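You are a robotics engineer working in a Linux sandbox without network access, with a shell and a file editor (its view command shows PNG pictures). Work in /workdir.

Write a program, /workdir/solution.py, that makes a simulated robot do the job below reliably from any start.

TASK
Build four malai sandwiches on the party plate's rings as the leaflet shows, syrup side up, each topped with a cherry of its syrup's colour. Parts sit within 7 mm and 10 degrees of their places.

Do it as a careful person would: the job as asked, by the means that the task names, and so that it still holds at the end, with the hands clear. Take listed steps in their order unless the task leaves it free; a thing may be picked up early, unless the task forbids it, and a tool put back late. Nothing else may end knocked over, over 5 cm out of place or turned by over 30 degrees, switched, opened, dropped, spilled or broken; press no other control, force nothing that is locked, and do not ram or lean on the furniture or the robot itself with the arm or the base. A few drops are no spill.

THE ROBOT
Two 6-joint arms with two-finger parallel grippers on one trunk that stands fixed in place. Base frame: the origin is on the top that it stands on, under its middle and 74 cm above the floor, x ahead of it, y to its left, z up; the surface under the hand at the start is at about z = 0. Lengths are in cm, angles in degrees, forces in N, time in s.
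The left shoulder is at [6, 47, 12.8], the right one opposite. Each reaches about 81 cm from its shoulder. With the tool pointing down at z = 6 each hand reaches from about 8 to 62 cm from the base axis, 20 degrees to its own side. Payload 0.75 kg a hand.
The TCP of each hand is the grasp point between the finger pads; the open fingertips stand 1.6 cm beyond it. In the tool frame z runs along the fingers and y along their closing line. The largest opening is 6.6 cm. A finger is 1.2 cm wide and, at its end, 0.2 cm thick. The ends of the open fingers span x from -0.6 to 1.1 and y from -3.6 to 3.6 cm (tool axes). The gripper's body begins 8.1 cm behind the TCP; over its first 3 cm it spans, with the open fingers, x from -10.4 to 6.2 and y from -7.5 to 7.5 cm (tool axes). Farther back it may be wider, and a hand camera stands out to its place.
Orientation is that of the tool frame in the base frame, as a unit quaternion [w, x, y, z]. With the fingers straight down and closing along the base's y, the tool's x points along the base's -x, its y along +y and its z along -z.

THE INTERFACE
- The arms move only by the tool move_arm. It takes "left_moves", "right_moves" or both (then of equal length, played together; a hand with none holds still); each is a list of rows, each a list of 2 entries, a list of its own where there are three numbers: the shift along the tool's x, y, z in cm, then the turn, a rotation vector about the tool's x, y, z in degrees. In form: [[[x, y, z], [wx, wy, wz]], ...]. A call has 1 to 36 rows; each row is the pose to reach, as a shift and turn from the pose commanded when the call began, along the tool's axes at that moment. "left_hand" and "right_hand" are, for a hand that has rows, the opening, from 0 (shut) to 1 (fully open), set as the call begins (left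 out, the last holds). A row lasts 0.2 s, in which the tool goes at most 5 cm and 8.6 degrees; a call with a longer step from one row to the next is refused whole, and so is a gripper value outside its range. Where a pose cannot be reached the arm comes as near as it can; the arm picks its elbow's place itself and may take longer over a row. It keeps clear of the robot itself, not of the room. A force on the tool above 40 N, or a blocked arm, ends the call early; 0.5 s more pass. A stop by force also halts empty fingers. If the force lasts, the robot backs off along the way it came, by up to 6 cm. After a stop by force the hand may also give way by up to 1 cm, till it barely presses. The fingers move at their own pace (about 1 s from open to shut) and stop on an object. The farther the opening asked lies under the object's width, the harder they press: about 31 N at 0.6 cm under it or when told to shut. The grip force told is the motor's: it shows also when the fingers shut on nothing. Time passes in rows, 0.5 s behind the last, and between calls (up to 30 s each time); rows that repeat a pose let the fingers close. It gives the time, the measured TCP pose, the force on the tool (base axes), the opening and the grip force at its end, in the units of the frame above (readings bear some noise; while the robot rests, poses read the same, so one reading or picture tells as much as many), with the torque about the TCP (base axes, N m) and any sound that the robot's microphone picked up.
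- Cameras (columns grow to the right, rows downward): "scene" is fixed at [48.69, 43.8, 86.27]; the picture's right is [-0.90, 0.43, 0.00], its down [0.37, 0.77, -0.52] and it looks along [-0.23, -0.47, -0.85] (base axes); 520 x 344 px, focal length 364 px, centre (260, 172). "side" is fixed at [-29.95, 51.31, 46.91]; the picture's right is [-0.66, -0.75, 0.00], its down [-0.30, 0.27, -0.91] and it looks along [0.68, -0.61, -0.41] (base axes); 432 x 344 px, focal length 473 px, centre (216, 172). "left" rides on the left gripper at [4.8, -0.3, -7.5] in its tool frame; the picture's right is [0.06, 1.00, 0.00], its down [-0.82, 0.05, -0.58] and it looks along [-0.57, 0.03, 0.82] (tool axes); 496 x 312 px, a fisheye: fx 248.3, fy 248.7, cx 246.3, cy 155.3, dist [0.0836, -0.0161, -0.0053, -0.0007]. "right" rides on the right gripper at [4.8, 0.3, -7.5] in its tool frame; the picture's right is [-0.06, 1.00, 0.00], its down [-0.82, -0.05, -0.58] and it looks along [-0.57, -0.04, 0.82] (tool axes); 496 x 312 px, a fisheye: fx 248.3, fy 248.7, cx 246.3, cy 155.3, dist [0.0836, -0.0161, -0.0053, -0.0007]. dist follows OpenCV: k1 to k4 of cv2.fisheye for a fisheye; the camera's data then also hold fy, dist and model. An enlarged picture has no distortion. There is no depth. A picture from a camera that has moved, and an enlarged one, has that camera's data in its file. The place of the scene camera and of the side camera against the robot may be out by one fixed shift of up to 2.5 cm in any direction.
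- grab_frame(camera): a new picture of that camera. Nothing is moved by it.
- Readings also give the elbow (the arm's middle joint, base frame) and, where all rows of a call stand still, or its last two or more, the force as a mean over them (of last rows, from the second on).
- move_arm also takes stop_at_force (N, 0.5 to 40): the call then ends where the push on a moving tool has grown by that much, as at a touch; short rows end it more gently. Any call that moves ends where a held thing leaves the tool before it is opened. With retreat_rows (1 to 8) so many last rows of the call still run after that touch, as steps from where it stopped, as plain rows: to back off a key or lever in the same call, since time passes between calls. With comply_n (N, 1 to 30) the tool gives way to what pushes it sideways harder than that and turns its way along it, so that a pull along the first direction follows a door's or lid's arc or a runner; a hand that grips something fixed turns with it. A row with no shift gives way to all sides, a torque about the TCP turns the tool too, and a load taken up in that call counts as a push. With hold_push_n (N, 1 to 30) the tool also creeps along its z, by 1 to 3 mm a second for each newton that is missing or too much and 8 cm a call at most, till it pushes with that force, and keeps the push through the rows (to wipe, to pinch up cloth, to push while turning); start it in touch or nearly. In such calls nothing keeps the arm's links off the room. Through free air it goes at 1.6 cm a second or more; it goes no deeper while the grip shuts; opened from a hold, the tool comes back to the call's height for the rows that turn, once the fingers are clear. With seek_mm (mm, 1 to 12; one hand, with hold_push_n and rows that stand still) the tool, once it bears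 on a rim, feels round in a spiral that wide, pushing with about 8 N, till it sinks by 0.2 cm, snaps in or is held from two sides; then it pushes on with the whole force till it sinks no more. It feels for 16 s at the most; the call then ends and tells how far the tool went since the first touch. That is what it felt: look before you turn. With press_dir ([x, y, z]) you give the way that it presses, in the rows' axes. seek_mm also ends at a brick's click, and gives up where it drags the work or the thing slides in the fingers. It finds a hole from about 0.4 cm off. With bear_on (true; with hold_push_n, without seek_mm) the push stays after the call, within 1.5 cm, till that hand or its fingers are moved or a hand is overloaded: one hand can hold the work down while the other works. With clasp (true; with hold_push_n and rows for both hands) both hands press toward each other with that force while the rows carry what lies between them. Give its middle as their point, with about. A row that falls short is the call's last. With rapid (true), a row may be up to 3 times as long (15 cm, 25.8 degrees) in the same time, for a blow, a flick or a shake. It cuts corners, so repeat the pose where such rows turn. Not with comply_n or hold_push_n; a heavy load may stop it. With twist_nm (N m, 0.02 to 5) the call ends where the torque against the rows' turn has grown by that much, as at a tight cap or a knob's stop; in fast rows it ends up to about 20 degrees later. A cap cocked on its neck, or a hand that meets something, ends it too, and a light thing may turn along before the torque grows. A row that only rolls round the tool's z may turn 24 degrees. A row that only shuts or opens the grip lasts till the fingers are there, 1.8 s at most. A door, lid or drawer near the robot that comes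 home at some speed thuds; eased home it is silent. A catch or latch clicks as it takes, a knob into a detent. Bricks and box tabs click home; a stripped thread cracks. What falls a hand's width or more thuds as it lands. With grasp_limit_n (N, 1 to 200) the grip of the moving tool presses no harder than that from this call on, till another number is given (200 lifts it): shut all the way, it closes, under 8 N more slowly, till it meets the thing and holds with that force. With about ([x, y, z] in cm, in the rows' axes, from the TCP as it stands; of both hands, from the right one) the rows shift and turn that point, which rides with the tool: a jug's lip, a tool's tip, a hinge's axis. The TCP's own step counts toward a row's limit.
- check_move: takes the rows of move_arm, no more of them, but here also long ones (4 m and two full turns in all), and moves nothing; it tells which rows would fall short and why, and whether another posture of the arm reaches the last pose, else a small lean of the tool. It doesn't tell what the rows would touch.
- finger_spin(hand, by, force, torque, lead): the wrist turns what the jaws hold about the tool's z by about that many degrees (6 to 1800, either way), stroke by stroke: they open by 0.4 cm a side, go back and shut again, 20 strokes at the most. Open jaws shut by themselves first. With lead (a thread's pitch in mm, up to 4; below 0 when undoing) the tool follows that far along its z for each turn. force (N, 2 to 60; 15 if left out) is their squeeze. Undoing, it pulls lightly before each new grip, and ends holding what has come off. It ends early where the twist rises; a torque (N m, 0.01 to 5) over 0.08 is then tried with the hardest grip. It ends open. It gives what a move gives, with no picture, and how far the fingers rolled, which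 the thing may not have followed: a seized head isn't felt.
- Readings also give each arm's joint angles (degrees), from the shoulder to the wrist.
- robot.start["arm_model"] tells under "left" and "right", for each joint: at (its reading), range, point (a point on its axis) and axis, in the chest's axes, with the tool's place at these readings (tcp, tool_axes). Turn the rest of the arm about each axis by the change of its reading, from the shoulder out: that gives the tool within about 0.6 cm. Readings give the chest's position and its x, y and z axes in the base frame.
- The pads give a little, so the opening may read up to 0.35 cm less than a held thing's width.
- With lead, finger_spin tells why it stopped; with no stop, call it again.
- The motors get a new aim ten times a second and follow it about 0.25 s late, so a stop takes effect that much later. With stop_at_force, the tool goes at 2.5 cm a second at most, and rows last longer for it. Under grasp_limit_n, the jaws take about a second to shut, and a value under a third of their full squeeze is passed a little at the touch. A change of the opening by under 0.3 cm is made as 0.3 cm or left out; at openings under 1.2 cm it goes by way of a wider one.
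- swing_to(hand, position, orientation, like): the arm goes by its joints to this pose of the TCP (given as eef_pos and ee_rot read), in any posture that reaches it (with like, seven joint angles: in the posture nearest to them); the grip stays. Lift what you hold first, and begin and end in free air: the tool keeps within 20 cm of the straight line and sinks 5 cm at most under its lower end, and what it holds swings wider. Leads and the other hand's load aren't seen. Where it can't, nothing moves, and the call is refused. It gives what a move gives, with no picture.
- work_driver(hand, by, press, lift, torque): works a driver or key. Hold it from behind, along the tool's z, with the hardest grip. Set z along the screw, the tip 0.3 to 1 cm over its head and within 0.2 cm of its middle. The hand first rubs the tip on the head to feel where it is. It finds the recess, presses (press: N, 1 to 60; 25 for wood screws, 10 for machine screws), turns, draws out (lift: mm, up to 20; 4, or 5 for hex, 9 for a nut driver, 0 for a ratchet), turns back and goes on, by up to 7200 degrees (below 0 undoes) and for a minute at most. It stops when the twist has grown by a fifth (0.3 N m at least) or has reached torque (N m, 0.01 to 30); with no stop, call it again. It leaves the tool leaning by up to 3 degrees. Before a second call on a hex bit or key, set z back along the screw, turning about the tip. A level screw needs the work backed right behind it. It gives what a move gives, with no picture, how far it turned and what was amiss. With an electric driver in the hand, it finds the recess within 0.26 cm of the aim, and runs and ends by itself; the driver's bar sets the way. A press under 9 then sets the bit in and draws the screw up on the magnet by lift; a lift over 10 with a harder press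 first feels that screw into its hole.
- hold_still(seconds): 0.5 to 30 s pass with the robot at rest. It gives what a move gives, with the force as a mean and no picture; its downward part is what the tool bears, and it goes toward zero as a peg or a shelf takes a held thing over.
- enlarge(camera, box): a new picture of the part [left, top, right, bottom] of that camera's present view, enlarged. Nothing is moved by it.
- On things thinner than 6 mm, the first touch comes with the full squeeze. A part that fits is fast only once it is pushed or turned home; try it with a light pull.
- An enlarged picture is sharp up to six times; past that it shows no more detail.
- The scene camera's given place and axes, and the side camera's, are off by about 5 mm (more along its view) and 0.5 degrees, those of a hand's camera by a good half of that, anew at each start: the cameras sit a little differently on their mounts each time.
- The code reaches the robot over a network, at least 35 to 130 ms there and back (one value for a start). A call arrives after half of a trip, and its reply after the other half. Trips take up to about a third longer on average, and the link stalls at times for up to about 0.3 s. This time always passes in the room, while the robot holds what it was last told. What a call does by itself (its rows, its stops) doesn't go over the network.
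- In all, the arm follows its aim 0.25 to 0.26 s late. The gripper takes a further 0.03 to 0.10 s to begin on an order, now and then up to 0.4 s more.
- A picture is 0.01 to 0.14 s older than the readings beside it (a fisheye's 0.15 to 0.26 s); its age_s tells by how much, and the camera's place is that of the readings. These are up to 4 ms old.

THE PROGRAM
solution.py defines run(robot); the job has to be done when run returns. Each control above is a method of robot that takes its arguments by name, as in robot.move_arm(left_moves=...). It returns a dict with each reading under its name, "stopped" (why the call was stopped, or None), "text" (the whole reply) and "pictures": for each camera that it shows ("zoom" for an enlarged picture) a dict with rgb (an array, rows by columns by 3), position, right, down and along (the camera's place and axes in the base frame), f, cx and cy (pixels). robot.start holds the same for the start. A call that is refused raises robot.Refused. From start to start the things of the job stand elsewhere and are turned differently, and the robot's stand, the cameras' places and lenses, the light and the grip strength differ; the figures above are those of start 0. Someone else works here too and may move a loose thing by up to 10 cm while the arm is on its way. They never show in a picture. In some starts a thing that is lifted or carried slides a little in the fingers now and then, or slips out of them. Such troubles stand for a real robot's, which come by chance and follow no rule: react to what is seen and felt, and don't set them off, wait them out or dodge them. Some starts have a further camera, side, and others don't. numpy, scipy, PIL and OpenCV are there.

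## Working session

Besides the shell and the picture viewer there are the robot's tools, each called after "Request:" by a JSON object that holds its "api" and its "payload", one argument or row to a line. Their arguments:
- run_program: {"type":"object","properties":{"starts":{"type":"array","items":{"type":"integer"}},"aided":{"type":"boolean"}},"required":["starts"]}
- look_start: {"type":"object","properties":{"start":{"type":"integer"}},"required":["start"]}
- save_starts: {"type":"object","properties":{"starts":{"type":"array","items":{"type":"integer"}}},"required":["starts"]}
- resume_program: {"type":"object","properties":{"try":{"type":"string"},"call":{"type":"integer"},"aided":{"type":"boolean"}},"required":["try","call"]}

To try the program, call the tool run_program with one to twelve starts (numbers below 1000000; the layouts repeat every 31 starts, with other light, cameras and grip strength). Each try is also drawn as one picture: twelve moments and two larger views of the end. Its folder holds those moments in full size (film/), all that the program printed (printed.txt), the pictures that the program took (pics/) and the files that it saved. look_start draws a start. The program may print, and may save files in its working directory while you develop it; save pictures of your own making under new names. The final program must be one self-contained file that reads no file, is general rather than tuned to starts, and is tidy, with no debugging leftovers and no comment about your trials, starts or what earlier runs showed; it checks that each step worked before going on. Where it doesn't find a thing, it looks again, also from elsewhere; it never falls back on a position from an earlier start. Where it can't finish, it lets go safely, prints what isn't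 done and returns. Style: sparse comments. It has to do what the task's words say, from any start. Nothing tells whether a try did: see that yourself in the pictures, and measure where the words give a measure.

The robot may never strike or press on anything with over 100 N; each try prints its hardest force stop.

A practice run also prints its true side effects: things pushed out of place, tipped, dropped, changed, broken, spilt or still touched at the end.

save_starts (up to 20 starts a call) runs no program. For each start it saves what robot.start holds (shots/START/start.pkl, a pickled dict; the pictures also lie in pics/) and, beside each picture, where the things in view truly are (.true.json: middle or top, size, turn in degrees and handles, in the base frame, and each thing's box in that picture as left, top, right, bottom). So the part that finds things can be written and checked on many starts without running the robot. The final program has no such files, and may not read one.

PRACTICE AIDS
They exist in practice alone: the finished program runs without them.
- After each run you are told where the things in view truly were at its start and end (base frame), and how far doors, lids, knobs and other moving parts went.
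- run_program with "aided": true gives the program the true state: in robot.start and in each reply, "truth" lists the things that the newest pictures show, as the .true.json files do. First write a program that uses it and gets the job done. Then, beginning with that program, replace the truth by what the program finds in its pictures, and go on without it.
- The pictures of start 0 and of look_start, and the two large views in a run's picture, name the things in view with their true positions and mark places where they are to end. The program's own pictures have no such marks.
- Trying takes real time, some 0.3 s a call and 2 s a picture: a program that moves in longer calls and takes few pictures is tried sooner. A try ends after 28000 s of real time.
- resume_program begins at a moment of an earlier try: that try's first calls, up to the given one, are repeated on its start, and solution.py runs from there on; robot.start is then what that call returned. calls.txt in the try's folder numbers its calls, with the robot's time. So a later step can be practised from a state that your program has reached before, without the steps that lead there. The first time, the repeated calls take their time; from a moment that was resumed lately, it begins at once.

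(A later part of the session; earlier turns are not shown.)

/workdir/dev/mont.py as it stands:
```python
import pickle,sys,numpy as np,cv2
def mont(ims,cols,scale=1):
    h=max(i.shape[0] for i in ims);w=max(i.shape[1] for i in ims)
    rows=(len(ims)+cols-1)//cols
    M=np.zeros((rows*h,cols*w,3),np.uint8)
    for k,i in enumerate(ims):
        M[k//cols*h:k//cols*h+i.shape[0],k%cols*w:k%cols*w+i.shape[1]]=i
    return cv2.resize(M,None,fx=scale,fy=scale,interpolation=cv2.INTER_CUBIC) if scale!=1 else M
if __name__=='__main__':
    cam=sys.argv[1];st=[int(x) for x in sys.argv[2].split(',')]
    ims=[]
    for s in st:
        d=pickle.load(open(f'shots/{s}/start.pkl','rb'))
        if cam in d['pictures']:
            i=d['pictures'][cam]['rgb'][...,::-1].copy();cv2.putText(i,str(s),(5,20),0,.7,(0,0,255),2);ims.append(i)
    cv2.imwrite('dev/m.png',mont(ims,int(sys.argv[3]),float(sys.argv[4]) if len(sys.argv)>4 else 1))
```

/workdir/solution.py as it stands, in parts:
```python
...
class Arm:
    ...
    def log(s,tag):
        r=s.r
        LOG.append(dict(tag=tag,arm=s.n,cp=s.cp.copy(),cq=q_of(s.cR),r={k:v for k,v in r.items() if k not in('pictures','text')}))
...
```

```bash
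cd /workdir; cat runs/004_start0/printed.txt | cut -c1-170; ls runs/004_start0 runs/004_start0/pics
```

```text
left go [34.2 20.2 15. ] err [-0.38  0.15 -0.41] [ 0.7  0.8 -0.1] [-5.1, 4.2, -2.6] [43.7, 7.4, 0.0, 96.5, 0.1, 77.1, 43.6]
left go [34.2 20.2  9. ] err [-0.13 -0.08 -0.04] [ 0.   0.1 -0.1] [1.5, -1.4, 2.6] [43.7, 10.8, 0.0, 103.2, 0.1, 66.1, 43.5]
left go [34.2 20.2  5.5] err [-0.01 -0.17 -0.01] [ 0.1  0.3 -0.1] [1.7, -0.3, 3.0] [43.7, 14.2, 0.0, 105.7, 0.1, 60.4, 43.4]
left go [34.2 20.2 12. ] err [-0.38  0.28 -1.77] [ 1.7  1.9 -0.1] [-0.1, 0.3, -3.4] [43.6, 10.7, 0.0, 100.8, 0.1, 71.1, 43.4]
left go [38.2 13.2 15.2] err [-0.12  0.34 -0.68] [ 0.7  0.7 -0.1] [-5.2, 6.2, -2.4] [46.2, 22.4, 0.0, 74.8, 0.1, 83.8, 46.0]
left go [38.2 13.2  9.2] err [ 0.06  0.13 -0.17] [ 0.3  0.3 -0.2] [0.9, -2.0, 1.7] [46.2, 24.9, 0.0, 81.6, 0.1, 74.0, 46.0]
left go [38.2 13.2  5.7] err [ 0.03  0.11 -0.02] [ 0.2  0.3 -0.2] [2.3, -1.3, 2.1] [46.2, 27.0, 0.0, 84.9, 0.1, 68.5, 45.9]
left go [38.2 13.2 12. ] err [-0.17  0.38 -2.36] [ 2.1  2.1 -0.1] [-1.2, 0.7, -3.3] [46.2, 25.6, 0.0, 79.3, 0.1, 78.2, 46.0]
left go [31.4 -8.2 14. ] err [ 1.66  5.22 -1.27] [ 0.8  0.5 -0.2] [-3.2, 5.1, -0.8] [61.5, 57.0, 0.0, 16.4, 0.1, 107.6, 61.3]
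left go [31.4 -8.2  8. ] err [ 1.53  5.21 -3.15] [ 2.3  1.3 -0.2] [8.0, -13.2, -0.5] [61.7, 53.7, 0.0, 38.1, 0.1, 90.8, 61.4]
left small0 [31.5 -8.2  8. ] err [ 1.34  5.39 -3.37] [ 2.7  1.5 -0.2] [7.2, -13.2, 0.7] [61.7, 53.6, 0.0, 38.7, 0.1, 90.8, 61.4]
left small0 [31.6 -8.2  8. ] err [ 1.24  5.41 -3.35] [ 2.7  1.5 -0.2] [1.8, -5.8, -0.9] [61.7, 53.6, 0.0, 38.8, 0.1, 90.7, 61.4]
left small0 [31.7 -8.2  8. ] err [ 1.19  5.43 -3.32] [ 2.6  1.5 -0.1] [-2.3, 3.4, -2.4] [61.6, 53.5, 0.0, 38.8, 0.1, 90.7, 61.4]
left small0 [31.8 -8.2  8. ] err [ 1.19  5.43 -3.24] [ 2.5  1.4 -0.1] [-1.5, 4.6, -2.9] [61.5, 53.5, 0.0, 38.7, 0.1, 90.7, 61.3]
left small0 [31.9 -8.2  8. ] err [ 1.24  5.34 -2.91] [ 2.1  1.1 -0.1] [-3.7, 6.0, -1.6] [61.4, 53.4, 0.0, 38.2, 0.1, 90.9, 61.2]
left small0 [31.8 -8.2  8. ] err [ 1.39  5.31 -2.83] [ 2.1  1.1 -0.1] [-0.1, 1.1, -1.3] [61.4, 53.5, 0.0, 38.0, 0.1, 90.9, 61.2]
left small0 [31.7 -8.2  8. ] err [ 1.43  5.44 -3.13] [ 2.4  1.4 -0.1] [6.9, -12.4, 0.8] [61.4, 53.5, 0.0, 38.5, 0.1, 90.8, 61.2]
left small0 [31.6 -8.2  8. ] err [ 1.48  5.45 -3.17] [ 2.4  1.4 -0.1] [6.5, -11.3, -0.2] [61.4, 53.5, 0.0, 38.6, 0.1, 90.8, 61.2]
left small0 [31.5 -8.2  8. ] err [ 1.51  5.47 -3.32] [ 2.6  1.5 -0.1] [7.2, -12.5, 0.7] [61.5, 53.5, 0.0, 38.9, 0.1, 90.6, 61.3]
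left small0 [31.4 -8.2  8. ] err [ 1.49  5.43 -3.33] [ 2.6  1.5 -0.1] [6.8, -11.5, 0.7] [61.6, 53.4, 0.0, 39.0, 0.1, 90.6, 61.4]
left small0 [31.3 -8.2  8. ] err [ 1.56  5.48 -3.37] [ 2.7  1.5 -0.1] [7.6, -13.3, 0.0] [61.6, 53.3, 0.0, 39.3, 0.1, 90.4, 61.4]
left small0 [31.2 -8.2  8. ] err [ 1.48  5.46 -3.45] [ 2.7  1.5 -0.1] [6.4, -10.7, 0.5] [61.8, 53.0, 0.0, 39.9, 0.1, 90.1, 61.5]
left small0 [31.1 -8.2  8. ] err [ 1.44  5.41 -3.39] [ 2.6  1.5 -0.2] [7.0, -13.0, -0.9] [61.9, 53.0, 0.0, 40.0, 0.1, 90.1, 61.7]
left small0 [31.2 -8.2  8. ] err [ 1.33  5.42 -3.37] [ 2.6  1.5 -0.2] [5.0, -8.2, -0.3] [61.9, 52.9, 0.0, 40.0, 0.1, 90.1, 61.7]
left small0 [31.3 -8.2  8. ] err [ 1.23  5.42 -3.35] [ 2.6  1.5 -0.2] [-0.3, 1.7, -3.2] [61.9, 52.9, 0.0, 40.1, 0.1, 90.0, 61.7]
left small0 [31.4 -8.2  8. ] err [ 1.15  5.39 -3.27] [ 2.6  1.4 -0.2] [1.9, -4.6, -2.0] [61.9, 52.9, 0.0, 40.0, 0.1, 90.1, 61.7]
left small1 [31.4 -8.1  8. ] err [ 1.21  5.31 -3.26] [ 2.6  1.4 -0.1] [5.9, -8.7, -0.1] [61.9, 52.9, 0.0, 40.0, 0.1, 90.1, 61.7]
left small1 [31.4 -8.   8. ] err [ 1.18  5.28 -3.34] [ 2.7  1.5 -0.1] [6.0, -12.6, 1.4] [61.8, 52.7, 0.0, 40.4, 0.1, 90.0, 61.6]
left small1 [31.4 -7.9  8. ] err [ 1.22  5.27 -3.38] [ 2.6  1.5 -0.1] [6.5, -12.8, 1.0] [61.8, 52.5, 0.0, 41.0, 0.1, 89.6, 61.6]
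left small1 [31.4 -7.8  8. ] err [ 1.22  5.18 -3.37] [ 2.6  1.5 -0.1] [6.8, -11.8, 0.3] [61.8, 52.4, 0.0, 41.1, 0.1, 89.6, 61.6]
left small1 [31.4 -7.7  8. ] err [ 1.25  5.31 -3.36] [ 2.6  1.5 -0.1] [6.6, -11.1, -0.1] [61.6, 51.9, 0.0, 42.1, 0.1, 89.1, 61.4]
left small1 [31.4 -7.8  8. ] err [ 1.26  5.43 -3.35] [ 2.6  1.5 -0.1] [3.7, -5.6, -1.7] [61.6, 51.8, 0.0, 42.2, 0.1, 89.1, 61.4]
left small1 [31.4 -7.9  8. ] err [ 1.26  5.53 -3.32] [ 2.6  1.5 -0.1] [-0.5, 0.5, -3.7] [61.6, 51.8, 0.0, 42.2, 0.1, 89.0, 61.4]
left small1 [31.4 -8.   8. ] err [ 1.32  5.52 -3.08] [ 2.4  1.4 -0.1] [-3.0, 4.4, -3.4] [61.6, 51.7, 0.0, 41.8, 0.1, 89.2, 61.4]
left small1 [31.4 -8.1  8. ] err [ 1.42  5.47 -2.69] [ 1.9  1.1 -0.1] [-3.2, 6.1, -3.2] [61.6, 51.7, 0.0, 41.1, 0.1, 89.5, 61.4]
left small1 [31.4 -8.2  8. ] err [ 1.47  5.46 -2.18] [ 1.6  1.  -0.1] [-4.2, 8.5, -2.3] [61.6, 51.6, 0.0, 40.2, 0.1, 90.1, 61.4]
left small1 [31.4 -8.3  8. ] err [ 1.48  5.55 -2.11] [ 1.6  0.9 -0.1] [-4.5, 8.5, -1.7] [61.6, 51.6, 0.0, 40.1, 0.1, 90.1, 61.4]
left small1 [31.4 -8.4  8. ] err [ 1.51  5.43 -1.57] [ 1.1  0.6 -0.2] [-5.4, 10.9, -2.1] [61.7, 51.6, 0.0, 39.1, 0.1, 90.5, 61.5]
left small1 [31.4 -8.5  8. ] err [ 1.49  5.38 -1.47] [ 0.9  0.6 -0.2] [-6.4, 12.4, -2.6] [61.7, 51.8, 0.0, 38.6, 0.1, 90.8, 61.5]
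left small1 [31.4 -8.4  8. ] err [ 1.5   5.25 -1.47] [ 0.9  0.6 -0.2] [1.3, -1.2, 1.3] [61.8, 51.9, 0.0, 38.3, 0.1, 90.9, 61.5]
left small1 [31.4 -8.3  8. ] err [ 1.49  5.15 -1.49] [ 0.9  0.6 -0.2] [3.6, -4.6, 1.3] [61.8, 51.9, 0.0, 38.3, 0.1, 90.9, 61.5]
left small1 [31.4 -8.2  8. ] err [ 1.44  5.17 -1.81] [ 1.3  0.8 -0.2] [3.6, -7.4, 1.2] [61.8, 52.0, 0.0, 38.8, 0.1, 90.7, 61.5]
left small2 [31.4 -8.2  8.1] err [ 1.44  5.18 -1.93] [ 1.3  0.8 -0.2] [2.8, -4.4, 1.0] [61.8, 52.0, 0.0, 38.9, 0.1, 90.7, 61.5]
left small2 [31.4 -8.2  8.2] err [ 1.44  5.19 -2.04] [ 1.3  0.8 -0.2] [-0.3, 0.1, -0.1] [61.7, 52.0, 0.0, 38.9, 0.1, 90.6, 61.5]
left small2 [31.4 -8.2  8.3] err [ 1.42  5.24 -2.12] [ 1.4  0.9 -0.2] [-1.5, 2.0, -1.1] [61.7, 51.9, 0.0, 39.0, 0.1, 90.8, 61.5]
left small2 [31.4 -8.2  8.4] err [ 1.43  5.24 -2.21] [ 1.4  0.9 -0.2] [2.0, -2.5, 0.6] [61.7, 52.0, 0.0, 38.9, 0.1, 90.8, 61.5]
left small2 [31.4 -8.2  8.5] err [ 1.42  5.26 -2.31] [ 1.5  0.9 -0.2] [-0.1, -0.6, -0.9] [61.7, 51.9, 0.0, 38.9, 0.1, 90.8, 61.5]
left small2 [31.4 -8.2  8.4] err [ 1.42  5.26 -2.2 ] [ 1.5  0.9 -0.2] [2.7, -6.2, 0.4] [61.7, 52.0, 0.0, 38.9, 0.1, 90.9, 61.5]
left small2 [31.4 -8.2  8.3] err [ 1.41  5.29 -2.17] [ 1.6  0.9 -0.2] [4.9, -7.9, 0.8] [61.7, 52.0, 0.0, 39.0, 0.1, 90.9, 61.5]
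left small2 [31.4 -8.2  8.2] err [ 1.39  5.28 -2.08] [ 1.6  0.9 -0.2] [-1.9, 4.2, -1.4] [61.7, 51.9, 0.0, 39.1, 0.1, 90.8, 61.5]
left small2 [31.4 -8.2  8.1] err [ 1.39  5.27 -1.98] [ 1.5  0.9 -0.2] [-0.4, 1.3, 0.2] [61.7, 51.9, 0.0, 39.1, 0.1, 90.8, 61.5]
left small2 [31.4 -8.2  8. ] err [ 1.39  5.28 -2.18] [ 1.6  1.  -0.2] [4.6, -7.6, 0.7] [61.7, 52.0, 0.0, 39.5, 0.1, 90.4, 61.5]
left small2 [31.4 -8.2  7.9] err [ 1.37  5.3  -2.2 ] [ 1.6  1.  -0.2] [3.9, -8.9, 1.6] [61.7, 52.0, 0.0, 39.8, 0.1, 90.2, 61.5]
left small2 [31.4 -8.2  7.8] err [ 1.37  5.31 -2.11] [ 1.7  1.  -0.2] [1.9, -1.8, 0.3] [61.7, 52.0, 0.0, 39.8, 0.1, 90.1, 61.5]
left small2 [31.4 -8.2  7.7] err [ 1.37  5.31 -2.23] [ 1.6  1.  -0.2] [4.0, -8.9, 1.2] [61.7, 52.0, 0.0, 40.2, 0.1, 89.7, 61.5]
left small2 [31.4 -8.2  7.8] err [ 1.37  5.32 -2.34] [ 1.6  1.  -0.2] [-1.1, 2.3, -1.5] [61.7, 52.0, 0.0, 40.3, 0.1, 89.7, 61.5]
left small2 [31.4 -8.2  7.9] err [ 1.38  5.32 -2.18] [ 1.6  0.9 -0.2] [-5.0, 8.7, -2.6] [61.7, 51.9, 0.0, 39.9, 0.1, 90.1, 61.5]
left small2 [31.4 -8.2  8. ] err [ 1.39  5.3  -2.25] [ 1.5  0.9 -0.2] [-2.6, 4.0, -1.1] [61.7, 51.9, 0.0, 39.8, 0.1, 90.1, 61.5]
left go [31.4 -8.2 14. ] err [ 1.48  5.21 -1.75] [ 1.5  0.9 -0.1] [-1.7, 5.6, -0.4] [61.7, 58.0, 0.0, 15.4, 0.1, 108.3, 61.6]
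left go [25. 22. 20.] err [ 1.76  4.73 -1.23] [ 0.7  0.8 -0.1] [3.1, -3.4, 1.0] [44.3, -11.7, 0.0, 110.6, 0.1, 82.2, 44.1]
right go [ 34.2 -42.8  14.9] err [-0.19  0.17  0.12] [ 0.1  0.1 -0.1] [-0.5, 0.2, 2.2] [8.8, -12.0, 0.0, 118.3, 0.1, 73.9, 8.8]
right go [ 34.2 -42.8   8.9] err [-0.25  0.06  0.12] [ 0.1  0.1 -0.2] [0.3, 0.6, 1.7] [8.6, -7.5, 0.0, 126.1, 0.1, 61.7, 8.6]
right go [ 34.2 -42.8   5.4] err [-0.19  0.03  0.09] [ 0.1  0.1 -0.2] [-0.5, 1.1, 2.4] [8.5, -3.5, 0.0, 129.6, 0.1, 54.1, 8.5]
right go [ 34.2 -42.8  12. ] err [-0.42 -0.14 -1.21] [-0.2  2.2 -0.1] [1.0, 0.3, -3.9] [8.3, -8.1, 0.0, 123.0, 0.1, 67.4, 8.3]
right go [31.4 -8.2 14. ] err [-0.11 -0.38 -0.54] [-0.7  0.5  0. ] [-3.0, -5.9, -1.5] [56.6, 21.8, 0.0, 77.7, 0.0, 81.3, 56.6]
right go [31.4 -8.2  8. ] err [-0.01 -0.2  -0.23] [-0.3  0.2  0. ] [0.8, -0.5, 2.4] [56.7, 24.8, 0.0, 84.3, 0.0, 71.3, 56.7]
right small0 [31.5 -8.2  8. ] err [-0.15 -0.21 -0.38] [-0.5  0.2  0. ] [-1.2, -2.9, 0.9] [56.7, 25.0, 0.0, 84.3, 0.0, 71.3, 56.7]
right small0 [31.6 -8.2  8. ] err [-0.22 -0.22 -0.52] [-0.6  0.5  0. ] [-3.7, -5.0, -1.0] [56.7, 25.1, 0.0, 84.3, 0.0, 71.3, 56.7]
right small0 [31.7 -8.2  8. ] err [-0.27 -0.19 -0.54] [-0.6  0.5 -0.1] [-3.8, -5.5, -1.5] [56.6, 25.3, 0.0, 84.0, 0.0, 71.4, 56.6]
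right small0 [31.8 -8.2  8. ] err [-0.31 -0.19 -0.54] [-0.6  0.5 -0.1] [-2.8, -4.9, -0.8] [56.6, 25.3, 0.0, 84.0, 0.0, 71.5, 56.6]
right small0 [31.9 -8.2  8. ] err [-0.32 -0.2  -0.54] [-0.6  0.5 -0.1] [-4.2, -5.5, -0.2] [56.4, 25.4, 0.0, 83.9, 0.0, 71.5, 56.5]
right small0 [31.8 -8.2  8. ] err [-0.18 -0.16 -0.56] [-0.6  0.5 -0.1] [-2.9, -3.7, 0.1] [56.4, 25.5, 0.0, 83.7, 0.0, 71.5, 56.5]
right small0 [31.7 -8.2  8. ] err [-0.08 -0.15 -0.56] [-0.6  0.5 -0.1] [-1.2, -1.7, -0.5] [56.4, 25.6, 0.0, 83.7, 0.0, 71.6, 56.5]
right small0 [31.6 -8.2  8. ] err [ 0.01 -0.16 -0.57] [-0.7  0.5 -0.1] [2.0, 1.1, 0.9] [56.4, 25.6, 0.0, 83.7, 0.0, 71.6, 56.5]
right small0 [31.5 -8.2  8. ] err [ 0.08 -0.16 -0.59] [-0.7  0.6  0. ] [1.7, 1.7, 0.9] [56.5, 25.6, 0.0, 83.7, 0.0, 71.6, 56.5]
right small0 [31.4 -8.2  8. ] err [ 0.11 -0.17 -0.64] [-0.8  0.5 -0.1] [3.2, 1.7, 2.5] [56.6, 25.6, 0.0, 83.8, 0.0, 71.6, 56.5]
right small0 [31.3 -8.2  8. ] err [ 0.11 -0.17 -0.68] [-0.9  0.6  0. ] [1.4, 2.0, 1.3] [56.6, 25.6, 0.0, 83.9, 0.0, 71.6, 56.6]
right small0 [31.2 -8.2  8. ] err [ 0.07 -0.24 -0.86] [-1.1  0.7  0. ] [2.1, 3.2, 0.8] [56.7, 25.6, 0.0, 84.2, 0.0, 71.5, 56.7]
right small0 [31.1 -8.2  8. ] err [ 0.11 -0.22 -0.89] [-1.1  0.7  0. ] [1.1, 2.8, 1.0] [56.8, 25.6, 0.0, 84.3, 0.0, 71.5, 56.8]
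right small0 [31.2 -8.2  8. ] err [ 0.   -0.23 -0.9 ] [-1.1  0.7  0. ] [1.8, 3.1, 1.7] [56.8, 25.6, 0.0, 84.3, 0.0, 71.4, 56.8]
right small0 [31.3 -8.2  8. ] err [-0.11 -0.23 -0.91] [-1.1  0.8  0. ] [1.7, 2.4, 1.1] [56.8, 25.6, 0.0, 84.4, 0.1, 71.4, 56.8]
right small0 [31.4 -8.2  8. ] err [-0.21 -0.24 -0.92] [-1.1  0.8  0. ] [-0.4, -0.5, -0.2] [56.8, 25.6, 0.0, 84.4, 0.1, 71.4, 56.8]
right small1 [31.4 -8.1  8. ] err [-0.21 -0.34 -0.92] [-1.1  0.8  0. ] [-1.9, -2.8, -1.1] [56.8, 25.6, 0.0, 84.4, 0.1, 71.4, 56.8]
right small1 [31.4 -8.   8. ] err [-0.16 -0.37 -0.83] [-1.   0.6  0. ] [-3.1, -4.5, -0.5] [56.8, 25.6, 0.0, 84.2, 0.1, 71.4, 56.8]
right small1 [31.4 -7.9  8. ] err [-0.11 -0.35 -0.7 ] [-0.8  0.5  0. ] [-3.7, -5.2, -0.7] [56.8, 25.6, 0.0, 83.9, 0.1, 71.5, 56.8]
right small1 [31.4 -7.8  8. ] err [-0.1  -0.43 -0.67] [-0.8  0.5  0. ] [-2.9, -5.5, -1.4] [56.8, 25.6, 0.0, 83.8, 0.1, 71.5, 56.8]
right small1 [31.4 -7.7  8. ] err [-0.09 -0.36 -0.6 ] [-0.6  0.5  0. ] [-2.9, -6.1, -1.9] [57.0, 25.7, 0.0, 83.4, 0.1, 71.6, 56.9]
right small1 [31.4 -7.8  8. ] err [-0.09 -0.24 -0.59] [-0.6  0.5  0. ] [-2.6, -4.8, 0.3] [57.0, 25.8, 0.0, 83.4, 0.1, 71.7, 56.9]
right small1 [31.4 -7.9  8. ] err [-0.09 -0.13 -0.6 ] [-0.6  0.5  0. ] [-0.1, -1.9, 0.6] [57.0, 25.8, 0.0, 83.4, 0.1, 71.7, 56.9]
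right small1 [31.4 -8.   8. ] err [-0.09 -0.04 -0.61] [-0.7  0.5  0. ] [0.4, 0.8, 1.1] [57.0, 25.8, 0.0, 83.4, 0.1, 71.7, 56.9]
right small1 [31.4 -8.1  8. ] err [-0.15 -0.01 -0.69] [-0.8  0.6  0. ] [1.4, 1.7, 0.9] [57.0, 25.8, 0.0, 83.6, 0.1, 71.7, 56.9]
right small1 [31.4 -8.2  8. ] err [-0.21 -0.04 -0.86] [-1.1  0.7  0. ] [2.0, 3.7, 0.9] [57.0, 25.8, 0.0, 83.9, 0.1, 71.6, 56.9]
right small1 [31.4 -8.3  8. ] err [-0.21 -0.06 -0.96] [-1.3  0.8 -0.1] [1.9, 2.9, 0.8] [56.9, 25.8, 0.0, 84.1, 0.1, 71.5, 56.9]
right small1 [31.4 -8.4  8. ] err [-0.21 -0.   -1.01] [-1.3  0.8 -0.1] [1.7, 3.3, 1.4] [56.9, 25.8, 0.0, 84.2, 0.1, 71.5, 56.8]
right small1 [31.4 -8.5  8. ] err [-0.2  -0.07 -1.17] [-1.4  0.9 -0.1] [3.1, 3.9, 0.9] [56.7, 25.8, 0.0, 84.5, 0.1, 71.4, 56.7]
right small1 [31.4 -8.4  8. ] err [-0.2  -0.19 -1.18] [-1.4  0.9 -0.1] [1.5, 2.5, 0.6] [56.7, 25.8, 0.0, 84.6, 0.1, 71.3, 56.7]
right small1 [31.4 -8.3  8. ] err [-0.2  -0.29 -1.18] [-1.4  0.9 -0.1] [0.1, -1.2, -0.6] [56.7, 25.8, 0.0, 84.6, 0.1, 71.3, 56.7]
right small1 [31.4 -8.2  8. ] err [-0.19 -0.38 -1.17] [-1.3  0.9 -0.1] [-0.8, -1.5, -0.5] [56.7, 25.8, 0.0, 84.6, 0.1, 71.3, 56.7]
right small2 [31.4 -8.2  8.1] err [-0.19 -0.37 -1.26] [-1.3  0.9 -0.1] [-1.8, -2.2, -0.9] [56.7, 25.8, 0.0, 84.6, 0.1, 71.3, 56.7]
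right small2 [31.4 -8.2  8.2] err [-0.18 -0.34 -1.27] [-1.3  0.9 -0.1] [-1.8, -3.3, -2.0] [56.7, 25.8, 0.0, 84.4, 0.1, 71.5, 56.7]
right small2 [31.4 -8.2  8.3] err [-0.18 -0.34 -1.32] [-1.4  1.  -0.1] [-0.8, -2.5, -2.3] [56.7, 25.8, 0.0, 84.3, 0.1, 71.6, 56.7]
right small2 [31.4 -8.2  8.4] err [-0.17 -0.31 -1.29] [-1.4  1.  -0.1] [-2.3, -3.7, -1.7] [56.7, 25.7, 0.0, 84.0, 0.1, 71.9, 56.7]
right small2 [31.4 -8.2  8.5] err [-0.16 -0.3  -1.36] [-1.4  1.  -0.1] [-0.7, -2.0, -2.0] [56.7, 25.7, 0.0, 84.0, 0.1, 72.0, 56.7]
right small2 [31.4 -8.2  8.4] err [-0.16 -0.29 -1.24] [-1.4  1.  -0.1] [-0.4, -1.1, -1.0] [56.7, 25.7, 0.0, 84.0, 0.1, 72.0, 56.7]
right small2 [31.4 -8.2  8.3] err [-0.16 -0.29 -1.13] [-1.4  0.9 -0.1] [-1.5, -1.6, -0.6] [56.7, 25.7, 0.0, 83.9, 0.1, 72.0, 56.7]
right small2 [31.4 -8.2  8.2] err [-0.16 -0.28 -1.02] [-1.3  0.9 -0.1] [0.3, -0.7, -0.4] [56.7, 25.7, 0.0, 83.9, 0.1, 72.0, 56.7]
right small2 [31.4 -8.2  8.1] err [-0.14 -0.21 -0.94] [-1.1  0.9 -0.1] [-0.3, 0.5, 1.8] [56.7, 25.7, 0.0, 83.9, 0.1, 71.8, 56.7]
right small2 [31.4 -8.2  8. ] err [-0.07 -0.16 -0.83] [-1.   0.7 -0.1] [1.0, 2.8, 1.5] [56.7, 25.7, 0.0, 83.9, 0.1, 71.6, 56.7]
right small2 [31.4 -8.2  7.9] err [-0.05 -0.13 -0.77] [-0.9  0.7 -0.1] [1.5, 2.6, 2.3] [56.7, 25.8, 0.0, 84.0, 0.1, 71.4, 56.7]
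right small2 [31.4 -8.2  7.8] err [-0.06 -0.14 -0.68] [-0.9  0.7 -0.1] [0.7, 1.5, 0.9] [56.7, 25.8, 0.0, 84.0, 0.1, 71.4, 56.7]
right small2 [31.4 -8.2  7.7] err [-0.04 -0.09 -0.61] [-0.8  0.6 -0.1] [0.5, 1.5, 1.5] [56.7, 25.8, 0.0, 84.1, 0.1, 71.2, 56.7]
right small2 [31.4 -8.2  7.8] err [-0.05 -0.1  -0.73] [-0.8  0.6 -0.1] [0.2, -0.6, 0.9] [56.7, 25.8, 0.0, 84.1, 0.1, 71.2, 56.7]
right small2 [31.4 -8.2  7.9] err [-0.05 -0.1  -0.84] [-0.8  0.6 -0.1] [-0.2, -0.3, 0.8] [56.7, 25.8, 0.0, 84.1, 0.1, 71.2, 56.7]
right small2 [31.4 -8.2  8. ] err [-0.06 -0.11 -0.94] [-0.9  0.6 -0.1] [-0.7, -0.8, -0.6] [56.7, 25.8, 0.0, 84.1, 0.1, 71.2, 56.7]
right go [31.4 -8.2 14. ] err [-0.19 -0.26 -2.55] [-2.5  1.7  0. ] [2.0, 0.7, -2.3] [56.8, 24.3, 0.0, 77.8, 0.1, 81.0, 56.7]
right go [ 25. -33.  20.] err [ 0.2   0.44 -0.68] [-0.6  1.   0. ] [4.1, 2.1, 1.2] [36.8, -21.3, 0.0, 118.2, 0.2, 84.3, 36.7]
runs/004_start0:
calls.txt
film
film.png
log.pkl
pics
printed.txt
solution.py

runs/004_start0/pics:
000_left.json
000_left.png
000_right.json
000_right.png
000_scene.json
000_scene.png
000_side.json
000_side.png
002_left.json
002_left.png
004_right.json
004_right.png
007_left.json
007_left.png
009_left.json
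009_left.png
011_left.json
011_left.png
012_zoom.json
012_zoom.png
016_left.json
016_left.png
018_left.json
018_left.png
020_left.json
020_left.png
021_zoom.json
021_zoom.png
025_left.json
025_left.png
027_left.json
027_left.png
084_left.json
084_left.png
089_right.json
089_right.png
091_right.json
091_right.png
094_right.json
094_right.png
095_zoom.json
095_zoom.png
098_right.json
098_right.png
101_right.json
101_right.png
157_right.json
157_right.png
```

```bash
cd /workdir; python3 -c "
import cv2,sys,pickle
sys.path.insert(0,'dev')
from mont import mont
L=pickle.load(open('runs/004_start0/log.pkl','rb'))
ims=[l['pic']['rgb'][...,::-1] for l in L if l['tag']=='pic']
print(len(ims))
cv2.imwrite('dev/m.png',mont([i for i in ims if i.shape[0]==312],4))
cv2.imwrite('dev/m2.png',mont([i for i in ims if i.shape[0]!=312],3))"
```

```text
20
```

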